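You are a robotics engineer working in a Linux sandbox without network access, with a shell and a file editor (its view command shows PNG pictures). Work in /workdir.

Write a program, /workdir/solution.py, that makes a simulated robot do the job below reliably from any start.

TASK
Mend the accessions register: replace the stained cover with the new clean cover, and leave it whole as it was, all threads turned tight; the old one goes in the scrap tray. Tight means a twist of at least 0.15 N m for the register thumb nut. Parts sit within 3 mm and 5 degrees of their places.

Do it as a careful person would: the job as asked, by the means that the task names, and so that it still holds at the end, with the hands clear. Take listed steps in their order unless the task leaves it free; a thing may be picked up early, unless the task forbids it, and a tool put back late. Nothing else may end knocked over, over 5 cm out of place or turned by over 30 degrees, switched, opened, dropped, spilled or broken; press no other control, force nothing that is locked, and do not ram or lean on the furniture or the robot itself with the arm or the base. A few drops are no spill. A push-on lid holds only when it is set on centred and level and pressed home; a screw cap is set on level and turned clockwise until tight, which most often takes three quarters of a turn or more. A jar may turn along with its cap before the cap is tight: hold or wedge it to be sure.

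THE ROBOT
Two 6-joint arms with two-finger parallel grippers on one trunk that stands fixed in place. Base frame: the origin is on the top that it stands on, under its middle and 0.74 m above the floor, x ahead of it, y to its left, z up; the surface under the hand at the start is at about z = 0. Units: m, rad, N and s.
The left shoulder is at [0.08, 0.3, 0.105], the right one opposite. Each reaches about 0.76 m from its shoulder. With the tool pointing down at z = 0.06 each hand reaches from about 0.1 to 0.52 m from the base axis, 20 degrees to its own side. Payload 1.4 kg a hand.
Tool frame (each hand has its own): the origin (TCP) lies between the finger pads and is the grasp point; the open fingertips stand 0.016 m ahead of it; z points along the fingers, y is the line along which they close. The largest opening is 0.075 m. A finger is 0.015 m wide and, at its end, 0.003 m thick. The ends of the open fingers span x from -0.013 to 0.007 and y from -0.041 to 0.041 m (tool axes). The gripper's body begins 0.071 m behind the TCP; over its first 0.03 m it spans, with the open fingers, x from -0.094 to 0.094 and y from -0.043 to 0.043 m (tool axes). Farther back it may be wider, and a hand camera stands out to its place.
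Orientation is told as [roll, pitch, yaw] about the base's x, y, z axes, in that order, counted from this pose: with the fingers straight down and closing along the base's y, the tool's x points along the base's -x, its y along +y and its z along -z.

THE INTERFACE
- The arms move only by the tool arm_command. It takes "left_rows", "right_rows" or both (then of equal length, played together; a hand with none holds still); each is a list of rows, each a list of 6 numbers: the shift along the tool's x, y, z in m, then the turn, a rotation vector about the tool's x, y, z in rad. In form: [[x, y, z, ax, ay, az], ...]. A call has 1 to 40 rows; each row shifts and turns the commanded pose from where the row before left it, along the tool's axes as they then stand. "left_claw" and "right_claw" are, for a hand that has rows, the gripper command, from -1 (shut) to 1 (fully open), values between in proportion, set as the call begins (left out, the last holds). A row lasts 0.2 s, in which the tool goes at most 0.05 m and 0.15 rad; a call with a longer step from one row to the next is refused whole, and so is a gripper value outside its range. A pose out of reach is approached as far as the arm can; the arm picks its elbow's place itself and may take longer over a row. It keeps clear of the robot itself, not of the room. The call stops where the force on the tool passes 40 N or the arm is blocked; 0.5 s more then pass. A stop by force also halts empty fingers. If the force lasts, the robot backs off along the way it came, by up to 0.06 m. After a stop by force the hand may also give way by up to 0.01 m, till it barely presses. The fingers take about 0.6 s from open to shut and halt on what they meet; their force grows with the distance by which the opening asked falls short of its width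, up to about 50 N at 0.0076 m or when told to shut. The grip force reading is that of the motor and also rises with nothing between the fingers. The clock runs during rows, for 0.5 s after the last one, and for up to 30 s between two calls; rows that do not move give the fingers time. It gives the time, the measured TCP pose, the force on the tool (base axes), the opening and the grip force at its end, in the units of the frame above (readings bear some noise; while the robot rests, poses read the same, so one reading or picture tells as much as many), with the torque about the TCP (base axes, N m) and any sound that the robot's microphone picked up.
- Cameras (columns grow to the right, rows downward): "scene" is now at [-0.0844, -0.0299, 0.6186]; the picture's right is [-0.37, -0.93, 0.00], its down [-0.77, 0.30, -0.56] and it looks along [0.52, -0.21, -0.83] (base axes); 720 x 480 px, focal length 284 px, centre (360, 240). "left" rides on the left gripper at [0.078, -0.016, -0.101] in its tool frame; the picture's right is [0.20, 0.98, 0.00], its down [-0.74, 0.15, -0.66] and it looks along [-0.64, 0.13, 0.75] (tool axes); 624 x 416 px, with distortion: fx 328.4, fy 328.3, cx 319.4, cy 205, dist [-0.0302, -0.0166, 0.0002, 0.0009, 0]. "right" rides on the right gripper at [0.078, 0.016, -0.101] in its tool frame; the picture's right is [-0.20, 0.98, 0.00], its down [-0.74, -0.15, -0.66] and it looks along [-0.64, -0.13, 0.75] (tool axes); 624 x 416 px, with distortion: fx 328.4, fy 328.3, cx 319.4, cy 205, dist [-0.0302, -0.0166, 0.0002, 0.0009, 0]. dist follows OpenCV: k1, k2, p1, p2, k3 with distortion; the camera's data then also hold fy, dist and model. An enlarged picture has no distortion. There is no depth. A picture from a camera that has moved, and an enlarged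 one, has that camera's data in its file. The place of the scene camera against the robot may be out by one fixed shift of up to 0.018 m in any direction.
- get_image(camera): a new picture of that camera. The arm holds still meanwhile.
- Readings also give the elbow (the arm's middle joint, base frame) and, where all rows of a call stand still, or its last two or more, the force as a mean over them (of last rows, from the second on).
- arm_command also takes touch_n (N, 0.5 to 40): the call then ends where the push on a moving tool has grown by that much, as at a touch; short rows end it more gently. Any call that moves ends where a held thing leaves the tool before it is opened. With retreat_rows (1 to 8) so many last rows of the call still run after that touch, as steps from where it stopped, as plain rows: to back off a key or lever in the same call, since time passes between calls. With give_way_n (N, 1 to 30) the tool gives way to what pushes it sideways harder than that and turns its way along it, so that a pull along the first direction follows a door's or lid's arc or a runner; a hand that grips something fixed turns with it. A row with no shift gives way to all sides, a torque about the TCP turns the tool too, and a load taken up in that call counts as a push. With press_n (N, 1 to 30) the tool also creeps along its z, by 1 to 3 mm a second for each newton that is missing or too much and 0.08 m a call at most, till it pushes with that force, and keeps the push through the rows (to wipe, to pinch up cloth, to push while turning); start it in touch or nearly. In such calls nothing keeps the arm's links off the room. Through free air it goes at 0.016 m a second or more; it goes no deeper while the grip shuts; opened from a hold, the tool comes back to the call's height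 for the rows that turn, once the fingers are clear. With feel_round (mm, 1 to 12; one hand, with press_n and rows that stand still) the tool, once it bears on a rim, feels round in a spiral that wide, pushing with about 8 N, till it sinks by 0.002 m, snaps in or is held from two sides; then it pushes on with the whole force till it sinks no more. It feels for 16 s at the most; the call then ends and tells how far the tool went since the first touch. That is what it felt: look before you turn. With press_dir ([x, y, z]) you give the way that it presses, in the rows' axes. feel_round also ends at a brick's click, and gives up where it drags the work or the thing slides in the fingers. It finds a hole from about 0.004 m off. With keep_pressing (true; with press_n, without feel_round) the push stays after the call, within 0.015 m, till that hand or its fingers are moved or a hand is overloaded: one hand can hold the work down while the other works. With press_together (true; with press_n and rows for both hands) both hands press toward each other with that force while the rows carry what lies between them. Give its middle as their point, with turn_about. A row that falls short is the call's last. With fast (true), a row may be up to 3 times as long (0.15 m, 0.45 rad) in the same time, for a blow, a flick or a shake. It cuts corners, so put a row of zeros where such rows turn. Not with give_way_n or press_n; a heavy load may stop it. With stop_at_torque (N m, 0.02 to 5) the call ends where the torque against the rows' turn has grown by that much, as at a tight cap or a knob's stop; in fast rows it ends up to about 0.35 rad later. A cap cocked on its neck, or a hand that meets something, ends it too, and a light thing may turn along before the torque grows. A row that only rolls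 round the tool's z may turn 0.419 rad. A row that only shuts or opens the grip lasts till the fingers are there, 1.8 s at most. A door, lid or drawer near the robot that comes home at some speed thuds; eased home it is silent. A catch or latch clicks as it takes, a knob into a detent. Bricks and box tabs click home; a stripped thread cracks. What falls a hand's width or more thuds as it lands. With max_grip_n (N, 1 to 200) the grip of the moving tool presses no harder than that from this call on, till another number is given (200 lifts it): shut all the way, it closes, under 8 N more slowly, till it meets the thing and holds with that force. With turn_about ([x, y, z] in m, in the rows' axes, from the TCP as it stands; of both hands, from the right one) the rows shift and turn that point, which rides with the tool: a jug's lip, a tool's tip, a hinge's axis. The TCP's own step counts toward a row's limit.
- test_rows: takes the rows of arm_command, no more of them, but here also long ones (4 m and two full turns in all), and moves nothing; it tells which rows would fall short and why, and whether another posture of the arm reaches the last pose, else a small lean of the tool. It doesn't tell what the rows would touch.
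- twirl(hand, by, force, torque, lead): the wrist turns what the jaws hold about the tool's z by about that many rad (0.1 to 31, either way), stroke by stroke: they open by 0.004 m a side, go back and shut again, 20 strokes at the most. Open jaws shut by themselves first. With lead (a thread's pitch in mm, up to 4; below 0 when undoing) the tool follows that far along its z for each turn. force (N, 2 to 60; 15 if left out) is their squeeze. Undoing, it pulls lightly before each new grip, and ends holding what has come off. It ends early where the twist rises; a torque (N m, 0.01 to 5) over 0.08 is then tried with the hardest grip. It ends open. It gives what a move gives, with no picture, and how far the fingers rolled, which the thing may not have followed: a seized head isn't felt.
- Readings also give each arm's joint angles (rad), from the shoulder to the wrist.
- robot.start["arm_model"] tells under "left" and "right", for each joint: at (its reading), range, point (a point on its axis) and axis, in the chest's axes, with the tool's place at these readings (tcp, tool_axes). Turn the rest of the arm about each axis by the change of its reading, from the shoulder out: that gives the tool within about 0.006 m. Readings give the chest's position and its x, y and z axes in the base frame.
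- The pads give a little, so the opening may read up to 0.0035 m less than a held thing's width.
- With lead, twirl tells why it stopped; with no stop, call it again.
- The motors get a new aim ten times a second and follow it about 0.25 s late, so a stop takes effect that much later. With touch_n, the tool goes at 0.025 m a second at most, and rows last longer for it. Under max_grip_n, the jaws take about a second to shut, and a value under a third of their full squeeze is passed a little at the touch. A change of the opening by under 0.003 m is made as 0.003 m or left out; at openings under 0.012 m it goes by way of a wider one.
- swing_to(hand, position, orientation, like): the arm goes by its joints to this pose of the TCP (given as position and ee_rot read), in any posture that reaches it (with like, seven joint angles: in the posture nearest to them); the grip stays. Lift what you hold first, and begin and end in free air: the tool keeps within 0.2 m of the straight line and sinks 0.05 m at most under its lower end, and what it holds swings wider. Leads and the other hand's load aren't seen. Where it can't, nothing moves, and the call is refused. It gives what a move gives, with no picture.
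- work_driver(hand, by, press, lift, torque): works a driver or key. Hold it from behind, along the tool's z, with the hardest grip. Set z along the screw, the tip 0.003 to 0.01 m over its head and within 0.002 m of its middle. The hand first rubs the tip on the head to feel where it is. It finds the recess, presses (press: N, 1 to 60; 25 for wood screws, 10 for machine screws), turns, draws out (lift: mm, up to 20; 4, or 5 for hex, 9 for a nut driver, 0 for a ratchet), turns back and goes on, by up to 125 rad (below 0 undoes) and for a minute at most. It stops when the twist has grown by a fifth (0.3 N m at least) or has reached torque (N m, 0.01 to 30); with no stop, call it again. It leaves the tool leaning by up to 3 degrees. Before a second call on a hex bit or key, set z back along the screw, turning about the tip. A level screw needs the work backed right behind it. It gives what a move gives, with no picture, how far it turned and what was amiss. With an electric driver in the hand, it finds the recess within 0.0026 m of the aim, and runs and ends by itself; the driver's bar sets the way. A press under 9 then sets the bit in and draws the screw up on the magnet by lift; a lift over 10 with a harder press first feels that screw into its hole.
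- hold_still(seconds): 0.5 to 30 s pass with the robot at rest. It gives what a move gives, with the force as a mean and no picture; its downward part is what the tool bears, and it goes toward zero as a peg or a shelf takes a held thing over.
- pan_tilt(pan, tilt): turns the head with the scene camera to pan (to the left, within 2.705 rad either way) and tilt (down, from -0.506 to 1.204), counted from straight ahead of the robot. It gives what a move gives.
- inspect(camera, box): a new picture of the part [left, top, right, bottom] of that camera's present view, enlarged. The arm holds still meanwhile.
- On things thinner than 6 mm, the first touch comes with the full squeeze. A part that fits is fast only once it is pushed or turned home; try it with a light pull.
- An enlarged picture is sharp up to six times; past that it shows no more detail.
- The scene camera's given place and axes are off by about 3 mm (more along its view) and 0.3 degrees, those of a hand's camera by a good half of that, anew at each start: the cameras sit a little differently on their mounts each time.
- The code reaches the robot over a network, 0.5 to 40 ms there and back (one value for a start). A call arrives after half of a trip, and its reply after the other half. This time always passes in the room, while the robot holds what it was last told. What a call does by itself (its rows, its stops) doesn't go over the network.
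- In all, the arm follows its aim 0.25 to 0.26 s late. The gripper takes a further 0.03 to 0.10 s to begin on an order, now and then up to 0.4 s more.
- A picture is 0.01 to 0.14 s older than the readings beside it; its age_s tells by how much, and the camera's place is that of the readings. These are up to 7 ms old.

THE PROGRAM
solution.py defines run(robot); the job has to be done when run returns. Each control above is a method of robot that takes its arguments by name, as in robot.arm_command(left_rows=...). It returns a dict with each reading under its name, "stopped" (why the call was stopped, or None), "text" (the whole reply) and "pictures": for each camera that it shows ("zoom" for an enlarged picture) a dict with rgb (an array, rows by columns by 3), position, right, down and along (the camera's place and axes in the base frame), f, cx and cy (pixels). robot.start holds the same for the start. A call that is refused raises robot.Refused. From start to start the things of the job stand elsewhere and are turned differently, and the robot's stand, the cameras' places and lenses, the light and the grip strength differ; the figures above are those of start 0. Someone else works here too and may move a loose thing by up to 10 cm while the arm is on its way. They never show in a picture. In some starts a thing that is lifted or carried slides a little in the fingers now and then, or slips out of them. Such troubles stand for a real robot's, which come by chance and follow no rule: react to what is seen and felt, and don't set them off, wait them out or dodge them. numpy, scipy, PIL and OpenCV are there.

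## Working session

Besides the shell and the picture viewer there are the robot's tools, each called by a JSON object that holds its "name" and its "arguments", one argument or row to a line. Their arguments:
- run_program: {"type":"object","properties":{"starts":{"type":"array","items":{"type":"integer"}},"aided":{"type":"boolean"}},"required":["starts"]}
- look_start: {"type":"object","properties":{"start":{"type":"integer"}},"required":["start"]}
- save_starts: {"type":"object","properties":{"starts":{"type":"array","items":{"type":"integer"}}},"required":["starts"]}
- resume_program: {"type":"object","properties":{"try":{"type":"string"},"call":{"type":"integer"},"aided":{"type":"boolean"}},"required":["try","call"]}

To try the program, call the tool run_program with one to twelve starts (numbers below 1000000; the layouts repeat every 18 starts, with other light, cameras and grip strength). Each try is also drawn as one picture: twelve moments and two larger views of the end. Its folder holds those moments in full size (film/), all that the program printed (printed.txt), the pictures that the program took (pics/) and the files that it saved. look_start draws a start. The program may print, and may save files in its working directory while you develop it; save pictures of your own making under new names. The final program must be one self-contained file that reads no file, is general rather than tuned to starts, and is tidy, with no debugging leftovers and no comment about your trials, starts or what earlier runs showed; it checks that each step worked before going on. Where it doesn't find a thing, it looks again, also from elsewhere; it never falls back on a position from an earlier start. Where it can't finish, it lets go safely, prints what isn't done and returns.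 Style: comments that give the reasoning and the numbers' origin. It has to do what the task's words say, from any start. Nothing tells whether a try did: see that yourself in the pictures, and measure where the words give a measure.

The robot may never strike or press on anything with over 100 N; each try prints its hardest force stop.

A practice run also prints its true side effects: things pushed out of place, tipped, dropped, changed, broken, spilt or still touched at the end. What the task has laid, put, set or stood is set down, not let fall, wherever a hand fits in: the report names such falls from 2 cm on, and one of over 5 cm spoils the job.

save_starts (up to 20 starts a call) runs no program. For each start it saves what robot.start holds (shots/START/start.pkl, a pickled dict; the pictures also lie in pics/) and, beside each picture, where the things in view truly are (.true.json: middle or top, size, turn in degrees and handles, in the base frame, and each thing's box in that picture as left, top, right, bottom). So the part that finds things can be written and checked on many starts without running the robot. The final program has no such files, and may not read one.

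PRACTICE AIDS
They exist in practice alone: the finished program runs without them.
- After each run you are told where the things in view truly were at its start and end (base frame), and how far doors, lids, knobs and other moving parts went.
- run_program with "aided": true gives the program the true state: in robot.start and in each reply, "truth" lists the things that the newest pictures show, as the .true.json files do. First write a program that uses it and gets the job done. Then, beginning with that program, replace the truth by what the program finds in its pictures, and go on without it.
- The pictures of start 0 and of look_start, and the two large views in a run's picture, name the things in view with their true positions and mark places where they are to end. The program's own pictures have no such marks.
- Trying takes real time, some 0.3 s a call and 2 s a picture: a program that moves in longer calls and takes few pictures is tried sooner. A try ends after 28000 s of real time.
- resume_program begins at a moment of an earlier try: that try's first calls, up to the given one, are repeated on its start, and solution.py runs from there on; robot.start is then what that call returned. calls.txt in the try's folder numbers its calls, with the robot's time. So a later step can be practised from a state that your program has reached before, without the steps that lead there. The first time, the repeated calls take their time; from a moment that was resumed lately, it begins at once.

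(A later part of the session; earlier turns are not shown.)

```bash
cd /workdir; wc -l src/*.py dev/*; cat src/p1*.py src/p2*.py
```

```text
   130 src/p1_head.py
   232 src/p2_fit.py
   189 src/p3_scene.py
   387 src/p4_arm.py
   377 src/p5_bench.py
   649 src/p6_job.py
    13 dev/a1.py
    23 dev/a2.py
    25 dev/a3.py
    53 dev/a4.py
    33 dev/a5.py
    17 dev/a6.py
    21 dev/a7.py
    20 dev/a8.py
    71 dev/arm0.py
    16 dev/att.py
    44 dev/base0.py
    11 dev/cov.py
    25 dev/e1.py
     8 dev/e10.py
     1 dev/e11.py
    16 dev/e12.py
     2 dev/e13.py
    24 dev/e2.py
    21 dev/e3.py
    36 dev/e4.py
    34 dev/e5.py
    27 dev/e6.py
    36 dev/e7.py
    28 dev/e8.py
    39 dev/e9.py
     5 dev/ed.py
    58 dev/fing.py
    13 dev/fitlib.py
    15 dev/hub.py
    21 dev/lib.py
     5 dev/m.py
     1 dev/mk.sh
     1 dev/mk0.sh
    23 dev/nutpeaks.py
    12 dev/nutsee.py
    18 dev/nutset.py
    32 dev/plan.py
    13 dev/plan2.py
    18 dev/plot.py
   102 dev/rec.py
    29 dev/replay.py
    14 dev/restvis.py
    11 dev/share.py
    17 dev/square.py
    21 dev/square2.py
     8 dev/t1.py
    34 dev/t10.py
    11 dev/t11.py
    18 dev/t12.py
    18 dev/t2.py
    21 dev/t3.py
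     5 dev/t4.py
    18 dev/t5.py
    28 dev/t6.py
    29 dev/t7.py
    22 dev/t8.py
    13 dev/t9.py
     1 dev/tr.sh
    84 dev/vis0.py
  3347 total
"""Mend the accessions register: swap its stained cover for the clean one.

One hand holds the register down while the other unscrews the two thumb nuts and parks them
on the table. The stained cover is lifted off its posts and laid in the scrap tray, the clean
one is lowered onto the posts, and the nuts are screwed on again and turned tight.

The motors' readings are degrees off the truth, so each arm calibrates itself from its own
pictures of the covers, which are flat, level and of known size. The scene camera finds
things roughly; a hand's camera measures them again just before the hand takes hold.
"""
import itertools

import cv2
import numpy as np
from numpy.linalg import inv, norm
from scipy.linalg import block_diag
from scipy.ndimage import binary_closing, binary_fill_holes, binary_opening, distance_transform_edt, gaussian_filter1d
from scipy.spatial.distance import cdist
from scipy.spatial.transform import Rotation

# Sizes of the parts, measured in enlarged pictures. A cover's frame has its origin in the
# middle of its underside; x runs from the black binding bar toward the free end.
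HALF_LENGTH, HALF_WIDTH, BOARD = 0.105, 0.075, 0.003
BAR_X, BAR_HALF, BAR_TOP = -0.091, 0.014, 0.014
HOLE_Y, HOLE_RADIUS = 0.0423, 0.00365
GOLD_X, GOLD_Y = (-0.06485, 0.09375), 0.0639      # the printed gold frame
PAGE_X, PAGE_Y = (-0.1042, 0.1018), 0.0718        # the pages, in the frame of a cover bound on them
PAGES_TOP, POST_TOP = 0.022, 0.0453               # above the table
POST_RADIUS, TIP_RADIUS = 0.00283, 0.002
POST_CONE = 0.003                                 # a nut sinks this far before its thread bites
NUT_RADIUS, NUT_HEIGHT, NUT_HUB = 0.0122, 0.013, 0.0028
NUT_FACE, BORE_RADIUS = 0.0117, 0.00325
NUT_MIDDLE = (NUT_HUB + NUT_HEIGHT) / 2           # of the knurl
PITCH, THREAD_TURNS = 0.001, 6.0
TRAY_HALF, TRAY_FLOOR, TRAY_RIM = (0.125, 0.100), 0.004, 0.024
COVER_SIZE = HALF_LENGTH, HALF_WIDTH
RIM = np.array([(x, y, 0) for x in np.linspace(-1, 1, 5) for y in np.linspace(-1, 1, 4) if max(abs(x), abs(y)) == 1])
COVER_RIM = RIM * (*COVER_SIZE, 0)
POSTS = np.array([(BAR_X, -HOLE_Y, BAR_TOP), (BAR_X, HOLE_Y, BAR_TOP)])
FINGERTIP = 0.016                                 # ahead of the TCP
FULL_OPENING = 0.075
# A finger's outline as its camera sees it, fitted to many pictures: tool x, distance from the pad's face, tool z.
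FINGER_OUTLINE = np.array([(-46.7, 1.7, -33), (-15.8, -0.3, 2), (-3.6, -0.3, 15.4), (7, -0.1, 14.8),
                           (6.9, 2.5, 13), (7.1, 6.9, -12.2), (7.2, 22.7, -50)]) / 1000


class Trouble(Exception):
    """A step did not work out."""


# ---------------------------------------------------------------------------------- geometry

UP = np.array([0.0, 0.0, 1.0])
FINGERS_DOWN = np.diag([-1.0, 1.0, -1.0])


def spin(vector):
    return Rotation.from_rotvec(vector).as_matrix()


def unspin(matrix):
    return Rotation.from_matrix(matrix).as_rotvec()


def pose(position=(0, 0, 0), rotation=np.eye(3)):
    result = np.eye(4)
    result[:3, :3], result[:3, 3] = rotation, position
    return result


def level(position, yaw):
    return pose(position, spin(yaw * UP))


def pointing_down(position, yaw):
    return pose(position, spin(yaw * UP) @ FINGERS_DOWN)


def raised(frame, height):
    return pose(height * UP) @ frame


def place(frame, points):
    return np.asarray(points, float) @ frame[:3, :3].T + frame[:3, 3]


def heading(frame):
    return np.arctan2(frame[1, 0], frame[0, 0])


def bearing(vector):
    return np.arctan2(vector[1], vector[0])


def tilt_of(frame):
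    return np.arccos(min(abs(frame[2, 2]), 1))


def tool_yaw(frame):
    return np.arctan2(-frame[..., 0, 1], frame[..., 1, 1])


def wrap(angle):
    return (angle + np.pi) % (2 * np.pi) - np.pi


def gap(start, end):
    """Shift and turn from one pose to another, in the axes that both are given in."""
    return np.r_[end[:3, 3] - start[:3, 3], unspin(end[:3, :3] @ start[:3, :3].T)]


def nudged(frame, twist):
    return pose(frame[:3, 3] + twist[:3], spin(twist[3:]) @ frame[:3, :3])


def eased(count):
    """Shares of a path for that many rows, gentler at both ends so the soft arm doesn't swing."""
    share = np.arange(1, count + 1) / count
    return share - 0.6 * np.sin(2 * np.pi * share) / (2 * np.pi)


def box_corners(x_span, y_span, z_span):
    return np.array(list(itertools.product(x_span, y_span, z_span)), float)


def ring(centre, radius, count=16):
    angle = np.arange(count) * 2 * np.pi / count
    return np.asarray(centre) + radius * np.c_[np.cos(angle), np.sin(angle), 0 * angle]


# --------------------------------------------------------------- fitting outlines to pictures

class View:
    """A picture with its camera's model."""

    def __init__(self, picture):
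        self.image = picture['rgb'].astype(np.float32)
        self.size = np.array(self.image.shape[1::-1])
        axes = np.array([picture['right'], picture['down'], picture['along']]).T
        self.pose = pose(picture['position'], Rotation.from_matrix(axes).as_matrix())
        self.focal = np.array([picture['f'], picture.get('fy', picture['f'])])
        # The given centre counts from the picture's corner, OpenCV from a pixel's middle.
        self.centre = np.array([picture['cx'], picture['cy']]) - 0.5
        self.distortion = picture.get('dist')
        self.hidden = np.zeros(self.image.shape[:2], np.uint8)

    def pixels(self, points):
        """Where points, given in the camera's frame, appear."""
        depth = np.maximum(points[..., 2], 1e-3)
        x, y = points[..., 0] / depth, points[..., 1] / depth
        if self.distortion is not None:
            k1, k2, p1, p2, k3 = self.distortion
            r2 = np.minimum(x * x + y * y, 2.0)       # the polynomial folds back far outside
            gain = 1 + r2 * (k1 + r2 * (k2 + r2 * k3))
            x, y = (x * gain + 2 * p1 * x * y + p2 * (r2 + 2 * x * x),
                    y * gain + p1 * (r2 + 2 * y * y) + 2 * p2 * x * y)
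        return np.stack([x, y], -1) * self.focal + self.centre

    def along_sight(self, points, height):
        """Where the lines of sight through these points of the base frame cross a height."""
        eye = self.pose[:3, 3]
        return eye + (points - eye) * (height - eye[2]) / (points[..., 2:] - eye[2])

    def box(self, point, width):
        """A part of the picture, that many pixels wide, about a point in the camera's frame."""
        size = np.array([width, width * 2 // 3])
        corner = np.clip(self.pixels(point) - size / 2, 0, self.size - size).astype(int)
        return np.r_[corner, corner + size].tolist()

    def hide(self, points):
        """Mark what lies behind a convex body, given in the camera's frame, as unseen."""
        outline = np.clip(self.pixels(points), -5000, 5000).astype(np.int32)
        cv2.fillConvexPoly(self.hidden, cv2.convexHull(outline), 1)

    def hide_balls(self, centres, radii):
        """The same for balls, given in the base frame."""
        for centre, radius in zip(place(inv(self.pose), centres), radii):
            if centre[2] > radius:
                sight = Rotation.align_vectors([centre], [UP])[0].as_matrix()
                self.hide(place(pose(centre, sight), ring((0, 0, 0), radius)))

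    def shows(self, pixels):
        inside = ((pixels > 3) & (pixels < self.size - 4)).all(-1)
        column, row = np.moveaxis(np.clip(pixels, 0, self.size - 1).astype(int), -1, 0)
        return inside & (self.hidden[row, column] == 0)

    def colours(self, pixels):
        pixels = pixels.astype(np.float32)
        return cv2.remap(self.image, pixels[..., 0], pixels[..., 1], cv2.INTER_LINEAR,
                         borderMode=cv2.BORDER_REPLICATE)


# Each kind of edge weighs red, green and blue so that the sum rises from inside to outside.
# Polished brass mirrors its surroundings, so on it any change of colour counts.
STEP, THIN_LINE, ANY_CHANGE = 0, 1, 2
GOLD_LINE = (0, 1, 0, THIN_LINE)
BOARD_EDGE = (-0.3, 1, -0.7, STEP)
BAR_EDGE = (1, 0, -0.3, STEP)
PAPER_EDGE = (0, 0, -1, STEP)
POST_EDGE = (0, 0, 1, STEP)
TO_DARKER = (-0.33, -0.33, -0.33, STEP)
TO_BRIGHTER = (0.33, 0.33, 0.33, STEP)
BRASS_EDGE = (0, 0, 0, ANY_CHANGE)


def line(start, end, outward, kind, step=0.004):
    """Samples of a straight edge, each a row of point, direction, outward side and kind."""
    start, end = np.array(start, float), np.array(end, float)
    count = int(norm(end - start) / step)
    points = np.linspace(start, end, count + 2)[1:-1]
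    return np.c_[points, np.tile(np.r_[(end - start) / norm(end - start), outward, kind], (count, 1))]


def circle(centre, radius, kind, count=20):
    outward = ring((0, 0, 0), 1, count)
    return np.c_[centre + radius * outward, np.cross(UP, outward), outward, np.tile(kind, (count, 1))]


def cover_edges(eye, on_register=False):
    """The edges of a cover that show from that eye, which is given in the cover's frame."""
    long, wide, inner = HALF_LENGTH, HALF_WIDTH, BAR_X + BAR_HALF
    edges = [line((x, -GOLD_Y, BOARD), (x, GOLD_Y, BOARD), (1, 0, 0), GOLD_LINE) for x in GOLD_X]
    for side in (-1, 1):
        y, outward, facing = side * wide, (0, side, 0), side * eye[1] > wide
        edges.append(line((GOLD_X[0], side * GOLD_Y, BOARD), (GOLD_X[1], side * GOLD_Y, BOARD),
                          outward, GOLD_LINE))
        edges.append(line((-long, y, BAR_TOP), (inner, y, BAR_TOP), outward,
                          TO_DARKER if facing else BAR_EDGE, 0.003))
        # Where a side of the register faces the eye, its pages blur the board's outline.
        if not (facing and on_register):
            z = 0 if facing else BOARD
            edges.append(line((inner + 0.007, y, z), (long, y, z), outward, BOARD_EDGE))
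        if not on_register:
            edges.append(circle(np.array([BAR_X, side * HOLE_Y, BAR_TOP]), HOLE_RADIUS, TO_BRIGHTER))
    if not (eye[0] > long and on_register):
        z = 0 if eye[0] > long else BOARD
        edges.append(line((long, -wide, z), (long, wide, z), (1, 0, 0), BOARD_EDGE))
    for x, foot, outward in ((-long, 0, -1), (inner, BOARD, 1)):
        facing = outward * (eye[0] - x) > 0
        edges.append(line((x, -wide, BAR_TOP), (x, wide, BAR_TOP), (outward, 0, 0),
                          TO_DARKER if facing else BAR_EDGE))
        if facing:
            edges.append(line((x, -wide, foot), (x, wide, foot), (outward, 0, 0), BAR_EDGE))
    return np.vstack(edges)


def register_edges(eye):
    return cover_edges(eye, on_register=True)


def page_edges(eye):
    """The bare register: the outline of its top page, and those of its posts and their tips."""
    edges = [line((x, -PAGE_Y, 0), (x, PAGE_Y, 0), (outward, 0, 0), PAPER_EDGE, 0.003)
             for x, outward in zip(PAGE_X, (-1, 1))]
    for side in (-1, 1):
        y, foot = side * PAGE_Y, np.array([BAR_X, side * HOLE_Y, 0])
        tip, toward = foot + (POST_TOP - PAGES_TOP) * UP, (eye - foot) * [1, 1, 0] / norm((eye - foot)[:2])
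        edges.append(line((PAGE_X[0], y, 0), (PAGE_X[1], y, 0), (0, side, 0), PAPER_EDGE, 0.003))
        edges.append(circle(tip, TIP_RADIUS, TO_DARKER))
        base = circle(foot, POST_RADIUS, POST_EDGE, 32)
        edges.append(base[base[:, 6:9] @ toward > 0.3])
        for outward in (np.cross(UP, toward), np.cross(toward, UP)):
            aside = POST_RADIUS * outward
            edges.append(line(foot + aside, tip + aside - POST_CONE * UP, outward, POST_EDGE, 0.002))
    return np.vstack(edges)


def nut_edges(eye):
    """The face that is turned to the eye, out to the roots of the knurl; its bore; the near side of the other rim."""
    face, bore, other = (NUT_HEIGHT, NUT_HEIGHT, NUT_HUB) if eye[2] > NUT_MIDDLE else (NUT_HUB, 0, NUT_HEIGHT)
    rim = circle(other * UP, NUT_RADIUS, BRASS_EDGE, 48)
    facing = (rim[:, 6:8] * (eye - rim[:, :3])[:, :2]).sum(1) > 0.3 * norm(eye[:2])
    return np.vstack([circle(face * UP, NUT_FACE, BRASS_EDGE, 48), circle(bore * UP, BORE_RADIUS, BRASS_EDGE, 32),
                      rim[facing]])


def finger_edges(eye, width):
    """The dark fingers against whatever is behind them, in the tool's frame."""
    edges = []
    for side in (-1, 1):
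        corners = (FINGER_OUTLINE + (0, width / 2, 0)) * (1, side, 1)
        edges += [line(start, end, side * np.cross(eye - start, end - start), TO_BRIGHTER, 0.002)
                  for start, end in zip(corners, corners[1:])]
    return np.vstack(edges)


def find_edges(view, frame, edges, reach):
    """Seek each sample's edge across its direction, up to that many pixels to either side."""
    points = place(frame, edges[:, :3])
    pixels = view.pixels(points)
    along = view.pixels(place(frame, edges[:, :3] + 1e-4 * edges[:, 3:6])) - pixels
    along /= norm(along, axis=1)[:, None] + 1e-12
    across = np.c_[-along[:, 1], along[:, 0]]
    outward = ((view.pixels(place(frame, edges[:, :3] + 1e-4 * edges[:, 6:9])) - pixels) * across).sum(1)
    across *= np.sign(outward)[:, None]
    offsets = np.arange(-reach - 5, reach + 6)
    track = pixels[:, None] + offsets[:, None] * across[:, None]
    profile = np.mean([view.colours(track + shift * along[:, None]) for shift in (-1.5, 0, 1.5)], 0)
    # The square root evens out the grain between dark and bright places.
    profile = np.sqrt(profile + 4)
    signal = (profile * edges[:, None, 9:12]).sum(-1)
    half_line = max(1.0, 5 * np.median(abs(outward)))          # 0.5 mm, in pixels
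    response = np.choose(edges[:, 12:].astype(int), [
        2.5 * gaussian_filter1d(signal, 1.0, order=1),
        -2 * half_line ** 2 * gaussian_filter1d(signal, half_line, order=2),
        2.5 * norm(gaussian_filter1d(profile, 1.2, axis=1, order=1), axis=-1)])[:, 4:-4]
    before, here, after = response[:, :-2], response[:, 1:-1], response[:, 2:]
    score = np.where((here >= before) & (here > after), here, 0) * (1 - 0.5 * (offsets[5:-5] / reach) ** 2)
    best = np.arange(len(edges)), score.argmax(1)
    bend = np.minimum(before[best] - 2 * here[best] + after[best], -1e-9)
    shift = np.clip(best[1] - reach + 0.5 * (before[best] - after[best]) / bend, -reach, reach)
    found = pixels + shift[:, None] * across
    seen = (points[:, 2] > 0.02) & view.shows(pixels)
    return found, across, seen, seen & view.shows(found) & (score[best] > 0.45)


class Fit:
    """The pose in the camera's frame at which a model's edges lie best on a picture.

    The doubt is the covariance of the shift and turn away from the guess. It holds the fit
    wherever the visible edges don't, and tells how far to seek.
    """

    def __init__(self, view, model, guess, doubt, tries=1):
        starts = np.random.default_rng(0).multivariate_normal(np.zeros(6), doubt, tries)
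        starts[0] = 0
        blur = np.sqrt(np.trace(doubt[:3, :3]) + 0.05 ** 2 * np.trace(doubt[3:, 3:]))
        widest = np.clip(1.5 * blur * view.focal[0] / norm(guess[:3, 3]), 5, 20)
        reaches = [reach for reach in (20, 14, 10, 7, 5, 3, 3) if reach <= widest]
        results = [self.descend(view, model, guess, inv(doubt), twist, reaches) for twist in starts]
        self.merit, self.twist, self.doubt, matched, seen = max(results, key=lambda result: result[0])
        self.pose = nudged(guess, self.twist)
        # Lengthwise and crosswise edges must both agree, or a thing that has been pushed along
        # one of its sides would pass.
        self.matched = len(matched)
        self.share = min((matched[:, 6:8] ** 2).sum(0) / np.maximum((seen[:, 6:8] ** 2).sum(0), 12))
        self.convincing = self.matched >= 35 and self.share > 0.4

    @staticmethod
    def descend(view, model, guess, prior, twist, reaches):
        for reach in reaches:
            frame = nudged(guess, twist)
            edges = model(inv(frame)[:3, 3])
            found, across, seen, sharp = find_edges(view, frame, edges, reach)
            found, across = found[sharp], across[sharp]
            for step in range(5):
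                frame = nudged(guess, twist)
                points = place(frame, edges[sharp, :3])
                miss = ((view.pixels(points) - found) * across).sum(1)
                slope = across * view.focal / points[:, 2:]
                slope = np.c_[slope, -(slope * points[:, :2]).sum(1) / points[:, 2]]
                jacobian = np.c_[slope, np.cross(points - frame[:3, 3], slope)]
                # Stray edges fade out as the scale shrinks. Neighbouring samples share their
                # errors, so three of them count as one.
                scale = max(0.6 * reach / (1 + 0.6 * step), 0.7)
                weight = 1 / (3 * scale ** 2 * (1 + (miss / scale) ** 2) ** 2)
                certainty = jacobian.T @ (jacobian * weight[:, None]) + prior
                twist = twist - np.linalg.solve(certainty, jacobian.T @ (weight * miss) + prior @ twist)
        merit = np.sum(1 / (1 + miss ** 2)) - twist @ prior @ twist
        return merit, twist, inv(certainty), edges[sharp][abs(miss) < 1.5], edges[seen]
```

```bash
cd /workdir; cat src/p3*.py
```

```text
# ------------------------------------------------------------------ finding things from above

CELL = 0.004
GRID = np.dstack(np.meshgrid(np.arange(-0.24, 0.84, CELL), np.arange(-0.76, 0.76, CELL), indexing='ij'))
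PATCH = np.dstack(np.meshgrid(*[np.arange(-46, 47) * CELL] * 2, indexing='ij'))      # room for the tray at any yaw


def cells(points):
    """The grid's row and column under each point."""
    index = np.rint((points[..., :2] - GRID[0, 0]) / CELL).astype(int)
    return tuple(np.moveaxis(np.clip(index, 0, np.array(GRID.shape[:2]) - 1), -1, 0))


def outside(points, half_length, half_width):
    """How far points lie outside a rectangle about the origin; negative within."""
    return np.maximum(abs(points[..., 0]) - half_length, abs(points[..., 1]) - half_width)


class Overhead:
    """A picture redrawn as seen from straight above, true for things at one height.

    Its cells are sorted by their colour relative to the table's wood, which cancels the light
    and the camera's tint. The limits lie between the log ratios measured on the parts.
    """

    def __init__(self, view, height):
        self.view, self.height = view, height
        points = place(inv(view.pose), np.dstack([GRID, np.full(GRID.shape[:2], height)]))
        pixels = view.pixels(points)
        self.seen = view.shows(pixels) & (points[..., 2] > 0.05)
        colour = np.log(view.colours(pixels) + 4)
        # Most of what is orange in front of the robot is the table.
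        orange = (np.diff(colour) < -0.15).all(-1) & (outside(GRID - (0.25, 0), 0.25, 0.5) < 0)
        wood = np.median(colour[self.seen & orange], axis=0)
        red, green, blue = np.moveaxis(colour - wood, -1, 0)
        redness, yellowness = red - green, green - blue
        grey = (redness < -0.19) & (yellowness < -0.2)
        self.wood = (abs(redness) < 0.12) & (abs(yellowness) < 0.16) & (green > -1.1)
        self.red = (redness > 0.2) & (yellowness < -0.15)
        self.stain = (abs(redness - 0.02) < 0.18) & (yellowness < -0.18) & (green > -0.5)
        self.black = (redness < -0.1) & (yellowness < -0.2) & (green < -0.4)
        self.grey = grey & (green > -0.6) & (green < 0.3)
        self.white = grey & (green >= 0.3)
        self.brass = (yellowness - redness > 0.18) & (yellowness > -0.1)

    def votes(self, pattern):
        """A pattern is a list of a region, the cells that speak for it, and those against it. Hidden ones abstain."""
        return [(region, (self.seen * (1.0 * pro - contra)).astype(np.float32)) for region, pro, contra in pattern]

    def match(self, pattern, turn):
        """The level pose at which a pattern agrees best with the colours, and how well (1 is perfect)."""
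        votes = self.votes(pattern)

        def best_at(yaw):
            points = PATCH @ spin(yaw * UP)[:2, :2]
            score = 0
            for region, vote in votes:
                weight = region(points).astype(np.float32)
                score += cv2.filter2D(vote, -1, weight / weight.sum() / len(votes), borderType=cv2.BORDER_CONSTANT)
            cell = np.unravel_index(score.argmax(), score.shape)
            return score[cell], yaw, *GRID[cell]

        coarse = max(best_at(yaw) for yaw in np.arange(0, turn, np.radians(10)))
        score, yaw, x, y = max(best_at(coarse[1] + step) for step in np.radians(np.arange(-6, 6.1, 1.5)))
        return level((x, y, 0), yaw), score

    def match_tilted(self, pattern, guess):
        """The same near a guess, at any tilt and height: of random poses, the best tenth breeds the next lot."""
        samples = [(np.insert(PATCH[region(PATCH)][::3], 2, 0, axis=1), vote) for region, vote in self.votes(pattern)]
        random, middle, spread = np.random.default_rng(0), np.zeros(6), np.diag(np.repeat([0.015, 0.2], 3) ** 2)
        for _ in range(15):
            twists = random.multivariate_normal(middle, spread, 600)
            axes = (spin(twists[:, 3:]) @ guess[:3, :3]).swapaxes(1, 2)
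            origins = (raised(guess, self.height)[:3, 3] + twists[:, :3])[:, None]
            scores = np.mean([vote[cells(self.view.along_sight(points @ axes + origins, self.height))].mean(1)
                              for points, vote in samples], axis=0)
            best = twists[np.argsort(scores)[-60:]]
            middle, spread = best.mean(0), 0.5 * (spread + np.cov(best.T))
        return nudged(raised(guess, self.height), middle), scores.max()

    def cover_pattern(self, stained, paper):
        """White round a cover counts against it with the weight given for paper: the leaflet shows covers too."""
        def bar(points):
            return outside(points - (BAR_X, 0), BAR_HALF, HALF_WIDTH) < 0

        def red_part(points):
            return outside(points - (-0.066, 0), 0.009, HALF_WIDTH) < 0

        def telling_part(points):          # where the old cover has its stain
            return outside(points - (0.04, -0.015), 0.055, 0.05) < 0

        def board(points):
            return outside(points - (BAR_HALF, 0), HALF_LENGTH - BAR_HALF, HALF_WIDTH) < 0

        def surround(points):
            return abs(outside(points, HALF_LENGTH, HALF_WIDTH) - 0.015) < 0.008

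        own, other = (self.stain, self.red) if stained else (self.red, self.stain)
        return [(bar, self.black, ~self.black & ~self.brass), (red_part, self.red, ~self.red),
                (telling_part, own, ~own + 2 * other), (board, own | other, ~own & ~other),
                (surround, self.wood | self.grey | self.white, paper * self.white + self.red)]

    def find_cover(self, stained):
        return self.match(self.cover_pattern(stained, 4), 2 * np.pi)

    def find_fallen_cover(self, stained, leaflet):
        """It may lie tilted, and partly on the white pages; by then the leaflet's place is known."""
        self.seen &= leaflet == 0
        pattern = self.cover_pattern(stained, 0)
        found, score = self.match_tilted(pattern, self.match(pattern, 2 * np.pi)[0])
        # Colours tell its distance poorly, but its lowest corner must be on the table or little above.
        above = found[2, 3] - place(found, COVER_RIM)[:, 2].min() + 0.005
        return pose(self.view.along_sight(found[:3, 3], above), found[:3, :3]), score

    def find_pages(self):
        def page(points):
            return outside(points, HALF_LENGTH, PAGE_Y) < 0

        def surround(points):
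            return abs(outside(points, HALF_LENGTH, PAGE_Y) - 0.015) < 0.012

        return self.match([(page, self.white, ~self.white), (surround, ~self.white, 3 * self.white)], np.pi)

    def find_nuts(self):
        """The middles of patches of brass. A nut fills over 0.55 of its patch, a post or print at most 0.25."""
        share = cv2.GaussianBlur((self.seen & self.brass).astype(np.float32), (0, 0), 0.5 * NUT_RADIUS / CELL)
        centres = cv2.connectedComponentsWithStats((share > 0.3).astype(np.uint8))[3][1:]
        return GRID[0, 0] + CELL * centres[:, ::-1]

    def find_tray(self):
        def rim(points):
            return abs(outside(points, *TRAY_HALF) + 0.012) < 0.012

        def surround(points):
            return abs(outside(points, *TRAY_HALF) - 0.012) < 0.012

        metal = self.grey | self.black | self.white
        return self.match([(rim, metal, self.wood), (surround, self.wood, metal)], np.pi)


class Thing:
    """A part of the job: where it is believed to be, and how surely."""

    def __init__(self, name, edges, half_size):
        self.name, self.edges, self.half_size = name, edges, half_size
        self.pose = self.doubt = self.witness = None

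    def lies(self, frame, shift, tilt=0.0):
        """Note a pose that is good to that shift. With no doubt of its tilt, its height is known too."""
        self.pose, self.witness = frame, None
        self.doubt = np.array([shift, shift, 0.1 * tilt, tilt, tilt, 6 * shift])

    def corners(self, margin):
        """Points whose hull holds a cover or a nut, in its own frame."""
        length, width = np.add(self.half_size, margin)
        if length == width:
            return np.vstack([ring(z * UP, width) for z in (0, NUT_HEIGHT)])
        return np.vstack([box_corners((-length, length), (-width, width), (0, BOARD)),
                          box_corners((-length, BAR_X + BAR_HALF), (-width, width), (BAR_TOP,))])

    def distance(self, points):
        """How far points, seen from above, lie outside its outline."""
        return outside((points[..., :2] - self.pose[:2, 3]) @ self.pose[:2, :2], *self.half_size)


class Room:
    """Where the table is, and where something tall stands on it: the leaflet, by its white paper."""

    LEAN = 0.35          # the leaflet leans back by 0.5 m per m; only part of that is counted on

    def __init__(self):
        self.table = np.zeros(GRID.shape[:2], bool)
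        self.tall = np.zeros(GRID.shape[:2], np.uint8)
        self.distance = np.ones(GRID.shape[:2])

    def add(self, overhead, low_things):
        low = np.any([thing.distance(GRID) < 0.01 for thing in low_things], axis=0)
        self.table |= binary_fill_holes(binary_closing(overhead.seen & overhead.wood | low, iterations=3))
        paper = binary_closing(overhead.seen & overhead.white & ~low, iterations=2)
        for outline in cv2.findContours(paper.astype(np.uint8), cv2.RETR_EXTERNAL, cv2.CHAIN_APPROX_SIMPLE)[0]:
            if cv2.contourArea(outline) * CELL ** 2 > 0.01:
                cv2.fillConvexPoly(self.tall, cv2.convexHull(outline), 1)
        if self.tall.any():
            self.distance = CELL * (distance_transform_edt(1 - self.tall) - distance_transform_edt(self.tall))

    def clearance(self, points):
        return self.distance[cells(points)] + self.LEAN * points[..., 2]
```

```bash
cd /workdir; cat src/p4*.py
```

```text
# ------------------------------------------------------------------------------------ the arms

JOINTS = [0, 1, 3, 4, 5, 6]          # the third of the seven angles belongs to no real joint
SHOULDER, WRIST_PITCH, WRIST_YAW, WRIST_ROLL = 1, 3, 4, 5
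# How far each joint trails its command while it slides (rad, at a reach of 0.37 m), and how stiffly
# its motor pulls (N m per rad); both measured by stepping the joints and reading angle and force.
FRICTION = np.array([7, 21, 19, 14, 13.5, 12]) * 1e-3
STIFFNESS = np.array([80, 80, 80, 10, 10, 10])
STILL = [0.0] * 6
# A figure for the wrist that takes the fingers up to 4 mm off in every direction, and back through the middle.
JIGGLE = np.sin(np.arange(1, 25)[:, None] * np.pi / 12 * [0, 0, 0, 2, 3, 1]) * [0, 0, 0, 0.02, 0.02, 0.015]
# The left hand in its tool frame, as balls of x, y, z and radius: body, camera and fingers.
HAND_BALLS = np.array([[-0.044, 0, -0.145, 0.045], [-0.044, 0, -0.095, 0.052], [0.02, 0, -0.105, 0.035],
                       [0.078, -0.018, -0.116, 0.028], [-0.01, 0.032, -0.057, 0.03], [-0.01, -0.032, -0.057, 0.03],
                       [0, 0.025, -0.002, 0.018], [0, -0.025, -0.002, 0.018]])
HAND = slice(-len(HAND_BALLS), None)
FOOT_PLATE = 0.055, 0.1


class Chain:
    """An arm's kinematics as its motors see it. All methods work on whole batches."""

    def __init__(self, model, chest):
        self.home = np.array(model['at'])[JOINTS]
        self.low, self.high = np.array(model['range'])[JOINTS].T
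        self.points = np.array(model['point'])[JOINTS] + chest
        self.axes = np.array(model['axis'])[JOINTS]
        self.axes /= norm(self.axes, axis=1)[:, None]
        self.cross = np.cross(np.eye(3), self.axes[:, None])
        axes = Rotation.from_matrix(np.array(model['tool_axes']).T).as_matrix()
        self.tool = pose(np.add(model['tcp'], chest), axes)
        self.base = self.points[0] * [1, 1, 0]

    def forward(self, angles):
        """The tool's poses, and a point on each joint's axis with that axis."""
        turns = np.atleast_2d(angles) - self.home
        rotation, shift = np.tile(np.eye(3), (len(turns), 1, 1)), np.zeros((len(turns), 3))
        points, axes = [], []
        for turn, point, axis, cross in zip(turns.T[..., None, None], self.points, self.axes, self.cross):
            points.append(rotation @ point + shift)
            axes.append(rotation @ axis)
            rotation = rotation @ (np.eye(3) + np.sin(turn) * cross + (1 - np.cos(turn)) * cross @ cross)
            shift = points[-1] - rotation @ point
        tools = np.tile(np.eye(4), (len(turns), 1, 1))
        tools[:, :3, :3], tools[:, :3, 3] = rotation @ self.tool[:3, :3], rotation @ self.tool[:3, 3] + shift
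        return tools, np.stack(points, 1), np.stack(axes, 1)

    def jacobian(self, angles, point):
        """How a point that rides on the tool moves with each joint."""
        _, points, axes = self.forward(angles)
        return np.cross(axes[0], point - points[0]).T

    def inverse(self, goals, seed=None):
        """Newton's method from an elbow-up posture; also tells which goals it has reached."""
        if seed is None:
            reach, home_reach = goals[:, :3, 3] - self.base, self.tool[:3, 3] - self.base
            swing = np.arctan2(reach[:, 1], reach[:, 0]) - np.arctan2(home_reach[1], home_reach[0])
            angles = np.tile(np.r_[self.home[0], 0.3, 1.7, 1.1, self.home[4:]], (len(goals), 1))
            angles[:, 0] += swing * np.sign(self.axes[0, 2])
            angles[:, 5] += wrap(tool_yaw(goals) - tool_yaw(self.tool) - swing) * np.sign(self.axes[5, 2])
        else:
            angles = np.tile(seed, (len(goals), 1))
        busy = np.arange(len(goals))
        for _ in range(12):
            tools, points, axes = self.forward(angles[busy])
            turn = np.cross(tools[:, :3, :3], goals[busy, :3, :3], axis=1).sum(2) / 2
            miss = np.c_[goals[busy, :3, 3] - tools[:, :3, 3], turn]
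            columns = np.concatenate([np.cross(axes, tools[:, None, :3, 3] - points), axes], 2)
            normal = columns @ columns.swapaxes(1, 2) + 1e-8 * np.eye(6)
            step = np.linalg.solve(normal, columns @ miss[..., None])[..., 0]
            size = abs(step).max(1)
            angles[busy] += step * (0.5 / np.maximum(size, 0.5))[:, None]
            busy = busy[size > 1e-4]
            if not len(busy):
                break
        angles[:, 5] = wrap(angles[:, 5])
        return angles, ~np.isin(np.arange(len(goals)), busy)

    def spare(self, angles):
        """How far the nearest joint is from its stop."""
        return np.minimum(angles - self.low, self.high - angles).min(-1)


class Arm:
    """One arm, commanded in true poses.

    What the readings get wrong is estimated by a Kalman filter. Its state holds the joints'
    zero offsets, their passing play, the shift between this arm and the scene camera, and the
    pose of the thing last looked at.
    """

    OFFSET, PLAY, SHIFT, TARGET = slice(0, 6), slice(6, 12), slice(12, 15), slice(15, 21)
    PLAY_SIZE = 0.003        # rad; the scatter of camera poses at equal readings
    MARGIN = 0.04            # rad kept from a joint's stop, for the lead that friction needs

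    def __init__(self, robot, side):
        self.robot, self.side = robot, side
        self.chain = Chain(robot.start['arm_model'][side], np.array(robot.start['chest position']))
        # The sizes of the errors are those of the robot's description.
        self.error = np.zeros(21)
        self.doubt = np.diag(np.repeat([0.015, 0.035, self.PLAY_SIZE, 0.012, 0.002, 0], [3, 3, 6, 2, 1, 6]) ** 2)
        self.other = self.target = None
        self.load = self.held = None      # the thing in the jaws, and its pose in the camera's frame
        self.angles = self.chain.home
        self.take_reading(robot.start)
        self.aim = self.angles.copy()     # the joints' command: rows only shift it, so it must be tracked
        self.drag = np.ones(6)            # this arm's friction, as a share of the usual
        self.lens = View(robot.start['pictures'][side])
        self.mount = self.find_mount()

    def find_mount(self):
        """The camera's pose in the tool's frame. It is up to 4 mm from where it is said to be; the fingers show how."""
        given, doubt = inv(self.lens.pose) @ self.read_pose, np.diag(np.repeat([0.002, 0.003], 3) ** 2)
        fit = Fit(self.lens, lambda eye: finger_edges(eye, self.width), given, doubt, tries=8)
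        return inv(fit.pose if fit.matched > 70 else given)       # half of the outline

    def take_reading(self, reply):
        self.reply = reply
        rotation = Rotation.from_euler('xyz', self.reading('ee_rot')).as_matrix() @ FINGERS_DOWN
        self.read_pose = pose(self.reading('position'), rotation)
        # The pose is told with more digits than the angles.
        angles = self.chain.inverse(self.read_pose[None], self.reading('joint angles')[JOINTS])[0][0]
        moved, self.angles = abs(angles - self.angles), angles
        keep = np.ones_like(self.error)
        keep[self.PLAY] = np.exp(-moved / 0.1 - min(moved.sum() / 0.1, 0.2))
        self.error *= keep
        self.doubt = self.doubt * np.outer(keep, keep) + np.diag((1 - keep ** 2) * self.PLAY_SIZE ** 2)
        self.doubt[self.OFFSET, self.OFFSET] += np.diag(0.001 ** 2 * moved)    # sag varies with posture

    def reading(self, name):
        return np.array(self.reply[f'{self.side}_{name}'])

    @property
    def width(self):
        return float(self.reading('width'))

    def tool_at(self, angles, error=None):
        error = self.error if error is None else error
        tools = self.chain.forward(angles + error[..., self.OFFSET] + error[..., self.PLAY])[0]
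        tools[:, :3, 3] += error[..., self.SHIFT]
        return tools

    @property
    def tool(self):
        return self.tool_at(self.angles)[0]

    @property
    def base(self):
        return self.chain.base + self.error[self.SHIFT]

    def body(self, angles=None):
        """Centres and radii of balls that fill the arm, sized from pictures of it."""
        angles = self.angles if angles is None else angles
        tools, joints, axes = self.chain.forward(angles + self.error[self.OFFSET])
        base, shoulder, elbow, wrist, knuckle, _ = joints.swapaxes(0, 1)
        knee = elbow + 0.2 * np.cross(wrist - elbow, axes[:, 2])        # the forearm is cranked
        links = [(base * [1, 1, 0.3], base, 2, 0.055), (shoulder, elbow, 7, 0.045), (elbow, knee, 2, 0.055),
                 (knee, wrist, 7, 0.042), (wrist, knuckle, 2, 0.045)]
        hand = HAND_BALLS * [1, 1 if self.side == 'left' else -1, 1, 1]
        centres = [np.linspace(start, end, count, axis=1) for start, end, count, _ in links]
        centres.append(hand[:, :3] @ tools[:, :3, :3].swapaxes(1, 2) + tools[:, None, :3, 3])
        radii = np.repeat([link[3] for link in links], [link[2] for link in links])
        return np.concatenate(centres, 1) + self.error[self.SHIFT], np.r_[radii, hand[:, 3]]

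    def own_room(self, angles):
        """How far the hand is from its own base, upper arm and foot plate. Below zero, the robot won't go on."""
        centres, radii = self.body(angles)
        apart = norm(centres[:, HAND, None] - centres[:, None, :9], axis=3) - radii[HAND, None] - radii[:9]
        tips = centres[:, -2:] - self.base
        plate = np.hypot(np.maximum(outside(tips, *FOOT_PLATE), 0), np.maximum(tips[..., 2] - 0.02, 0)) - 0.03
        return np.minimum(apart.min((1, 2)), plate.min(1))

    def solve(self, goals, margin=MARGIN):
        """The readings at which the tool truly has these poses, and which of them can be had."""
        angles, reached = self.chain.inverse(pose(-self.error[self.SHIFT]) @ np.asarray(goals))
        angles -= self.error[self.OFFSET] + self.error[self.PLAY]
        return angles, reached & (self.chain.spare(angles) > margin)

    def solve_leaning(self, goals, most):
        """As solve, but the tool may lean outward about its TCP: that lengthens the reach."""
        goals = np.array(goals)
        angles, reached = self.solve(goals)
        for lean in np.arange(0.02, most + 1e-6, 0.02):
            short = np.flatnonzero(~reached)
            if not len(short):
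                break
            axes = np.cross(goals[short, :3, 3] - self.base, UP)
            leaning = goals[short]
            leaning[:, :3, :3] = spin(lean * axes / norm(axes, axis=1)[:, None]) @ leaning[:, :3, :3]
            angles[short], reached[short] = self.solve(leaning)
        return angles, reached

    # ---- moving

    def send(self, aims, opening=None, wait=0, **options):
        """Command these joint angles row by row, after so many rows of waiting for the jaws."""
        aims = np.clip(aims, self.chain.low + 0.005, self.chain.high - 0.005)
        poses = self.chain.forward(np.vstack([self.aim, aims]))[0]
        longest = np.array([0.049, 0.147]) * (3 if options.get('fast') else 1)
        rows = [STILL] * wait
        for start, end in zip(poses, poses[1:]):
            twist = gap(start, end)
            count = int(max(norm(twist[:3]) / longest[0], norm(twist[3:]) / longest[1])) + 1
            for part in range(count):
                axes = nudged(start, twist * part / count)[:3, :3]
                rows.append(np.r_[twist[:3] @ axes, twist[3:] @ axes] / count)
        # Two rows at rest let the arm arrive, and give the force as a mean.
        rows = np.array(rows + [STILL] * 2).tolist()
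        if opening is not None:
            options[self.side + '_claw'] = 2 * opening / FULL_OPENING - 1
        for first in range(0, len(rows), 40):
            reply = self.robot.arm_command(**{self.side + '_rows': rows[first:first + 40]}, **options)
            # A stop sets both arms' commands to where they are. A row that falls short does so for one.
            halted = [self, self.other] if reply['stopped'] else [self] if 'out of reach' in reply['text'] else []
            if halted:
                reply = self.robot.hold_still(seconds=0.5)
            for arm in (self, self.other):
                arm.take_reading(reply)
                arm.aim = arm.angles.copy() if arm in halted else arm.aim
            if halted:
                return False
        self.aim = aims[-1]
        return True

    def friction(self, angles):
        """The shoulder's friction grows with its load, and so with the reach."""
        reach = norm((self.tool_at(angles)[0, :3, 3] - self.base)[:2])
        return FRICTION * self.drag * [1, reach / 0.37, 1, 1, 1, 1]

    def follow(self, path, touching=False, **options):
        """Go through these angles, each joint's command running ahead by its friction.

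        A joint that is not to move keeps its command, so friction holds it exactly in place.
        """
        friction, lead, aims = self.friction(path[-1]), self.aim - self.angles, []
        for before, after in zip([self.angles, *path], path):
            # Two milliradians of travel swing the lead all the way over.
            share = np.minimum(abs(after - before) / 0.002, 1)
            lead = lead + share * (np.sign(after - before) * friction - lead)
            if not aims and not options.get('fast'):
                aims.append(before + lead)
            aims.append(after + lead)
        if not self.send(np.array(aims), **options):
            return False
        if not touching and not options.get('fast'):
            # A joint that slid freely to the end trails by just its friction. So its miss tells
            # how wrong the friction and the tracked command are; less surely after a long swing.
            way = np.sign(lead) * (abs(lead) > 0.99 * friction)
            overshoot = way * (self.angles - path[-1]) * (0.8 if len(path) < 10 else 0.3)
            self.drag = np.clip(self.drag - 0.2 * np.clip(overshoot / FRICTION, -0.4, 0.4), 0.6, 1.5)
            self.aim = self.aim + way * (overshoot + self.friction(path[-1]) - friction)
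        return True

    def line(self, goal, step=0.03, lean=0.1, **options):
        """Go straight to a pose, about that far in each row."""
        start = self.tool
        twist = gap(start, goal)
        count = int(1.3 * max(norm(twist[:3]) / step, norm(twist[3:]) / 0.11)) + 1
        path, reached = self.solve_leaning([nudged(start, twist * share) for share in eased(count)], lean)
        if not reached[-1] or abs(np.diff(np.vstack([self.angles, path[reached]]), axis=0)).max() > 1:
            raise Trouble(f'the {self.side} hand cannot reach')
        return self.follow(path[reached], **options)

    def settle(self, goal, within=0.002):
        """Go straight to a pose, and again while the TCP is farther than that from it."""
        for _ in range(3):
            miss = gap(self.tool, goal)
            if norm(miss[:3]) < within and abs(miss[5]) < 0.03:
                return
            self.line(goal, step=0.015, lean=0.3)

    def dip_steps(self, goal, point):
        """The turns of shoulder and wrist that take a point of the load to its place at that pose."""
        here = self.load_pose @ pose(point)
        angles = self.angles + self.error[self.OFFSET]
        slopes = np.vstack([self.chain.jacobian(angles, here[:3, 3] - self.error[self.SHIFT]),
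                            self.chain.forward(angles)[2][0, :, 2]])
        steps, joints = np.zeros(6), [SHOULDER, WRIST_PITCH, WRIST_YAW, WRIST_ROLL]
        steps[joints] = np.linalg.solve(slopes[:, joints], gap(here, goal @ pose(point))[[0, 1, 2, 5]])
        return steps

    def take_aim(self, goal, point):
        """Inch the wrist till a dip of the shoulder alone will do. True if it was so already.

        Friction makes the big joints miss by millimetres, but a step of 0.002 rad in the wrist
        is only 0.4 mm at the fingers.
        """
        for attempt in range(6):
            steps = self.dip_steps(goal, point)
            way = np.sign(steps) * (abs(steps) > [1, 1, 1, 0.002, 0.002, 0.006])
            if not way.any():
                return attempt == 0
            # A joint that already pulls that way follows one to one; another is turned round gently.
            lead = np.maximum(way * (self.aim - self.angles), 0.8 * self.friction(self.angles))
            self.send(np.where(way, self.angles + steps + way * lead, self.aim)[None])
        return False

    def dip(self, goal, point, depth):
        """Turn the shoulder alone till the load just bears on that pose, and jiggle it on by that depth."""
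        start, shoulder = self.angles, np.arange(6) == SHOULDER
        touch = start + shoulder * self.dip_steps(raised(goal, -0.0015), point)
        end = start + shoulder * self.dip_steps(raised(goal, -depth), point)
        self.follow(start + eased(6)[:, None] * (touch - start), touching=True)
        self.follow(np.linspace(touch, end, len(JIGGLE)) + JIGGLE, touching=True)

    def jiggle(self, goal):
        """Work the load down to a pose. Under a light push it slips off whatever edge it has caught on."""
        end, reached = self.solve_leaning([goal], 0.1)
        if not reached[0]:
            raise Trouble(f'the {self.side} hand cannot reach')
        self.follow(np.linspace(self.angles, end[0], len(JIGGLE)) + JIGGLE, touching=True)

    def turn_load(self, angle):
        """Turn the command about the load's own axis, so that whatever push there is stays as it is."""
        load = self.chain.forward(self.aim)[0][0] @ inv(self.grip)
        poses = np.array([load @ level(0 * UP, share * angle) @ self.grip for share in eased(4)])
        self.send(self.chain.inverse(poses, self.aim)[0])

    def relax(self):
        """Stop pushing: bring the command back to where the arm is."""
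        self.send(self.aim + eased(4)[:, None] * (self.angles - self.aim))

    def jaws(self, opening, force=None):
        options = {} if force is None else {'max_grip_n': force}
        self.send(self.aim[None], opening=opening, **options)

    # ---- looking

    def picture(self, around=None):
        """A picture from the hand's camera, or an enlarged one about a point of the base frame."""
        if around is None:
            view = self.lens = View(self.robot.get_image(camera=self.side)['pictures'][self.side])
        else:
            box = self.lens.box(place(inv(self.camera()), around), 240)
            view = View(self.robot.inspect(camera=self.side, box=box)['pictures']['zoom'])
        for part in hand_outline(self.width):
            view.hide(place(inv(self.mount), part))
        return view

    def camera(self, error=None):
        return self.tool_at(self.angles, error)[0] @ self.mount

    @property
    def grip(self):
        """The tool's pose in the frame of its load."""
        return inv(self.mount @ self.held)

    @property
    def load_pose(self):
        return self.camera() @ self.held

    def measure(self, thing, view, tries=1):
        """Fit a thing that lies still. That corrects both its pose and the arm's errors."""
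        error, doubt = self.error.copy(), self.doubt.copy()
        if self.target is not thing or thing.witness is not self:
            doubt[self.TARGET], doubt[:, self.TARGET] = 0, 0
        doubt[self.TARGET, self.TARGET] += np.diag(thing.doubt ** 2)

        def sighted(state):
            return inv(self.camera(state)) @ nudged(thing.pose, state[self.TARGET])

        guess = sighted(error)
        slope = np.array([gap(guess, sighted(error + 1e-5 * unit)) / 1e-5 for unit in np.eye(len(error))]).T
        spread = slope @ doubt @ slope.T
        fit = Fit(view, thing.edges, guess, spread, tries)
        if not fit.convincing:
            return False
        gain = doubt @ slope.T @ inv(spread)
        for _ in range(3):            # repeated, because errors of degrees are not quite linear
            error = error + gain @ gap(sighted(error), fit.pose)
        thing.lies(nudged(thing.pose, error[self.TARGET]), 0.0004)
        thing.witness, self.target, error[self.TARGET] = self, thing, 0
        self.error, self.doubt = error, doubt - gain @ (spread - fit.doubt) @ gain.T
        return True


def hand_outline(width):
    """Convex parts of the hand in the tool's frame, a little large, as its camera sees them."""
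    parts = [box_corners((-0.094, 0.02), (-0.05, 0.05), (-0.10, -0.071))]
    for side in (-1, 1):
        inner = side * (width / 2 - 0.001)
        tip = box_corners((-0.011, 0.007), (inner, inner + side * 0.006), (FINGERTIP + 0.001,))
        root = box_corners((-0.03, 0.015), (inner, inner + side * 0.032), (-0.07,))
        parts.append(np.vstack([tip, root]))
    return parts
```

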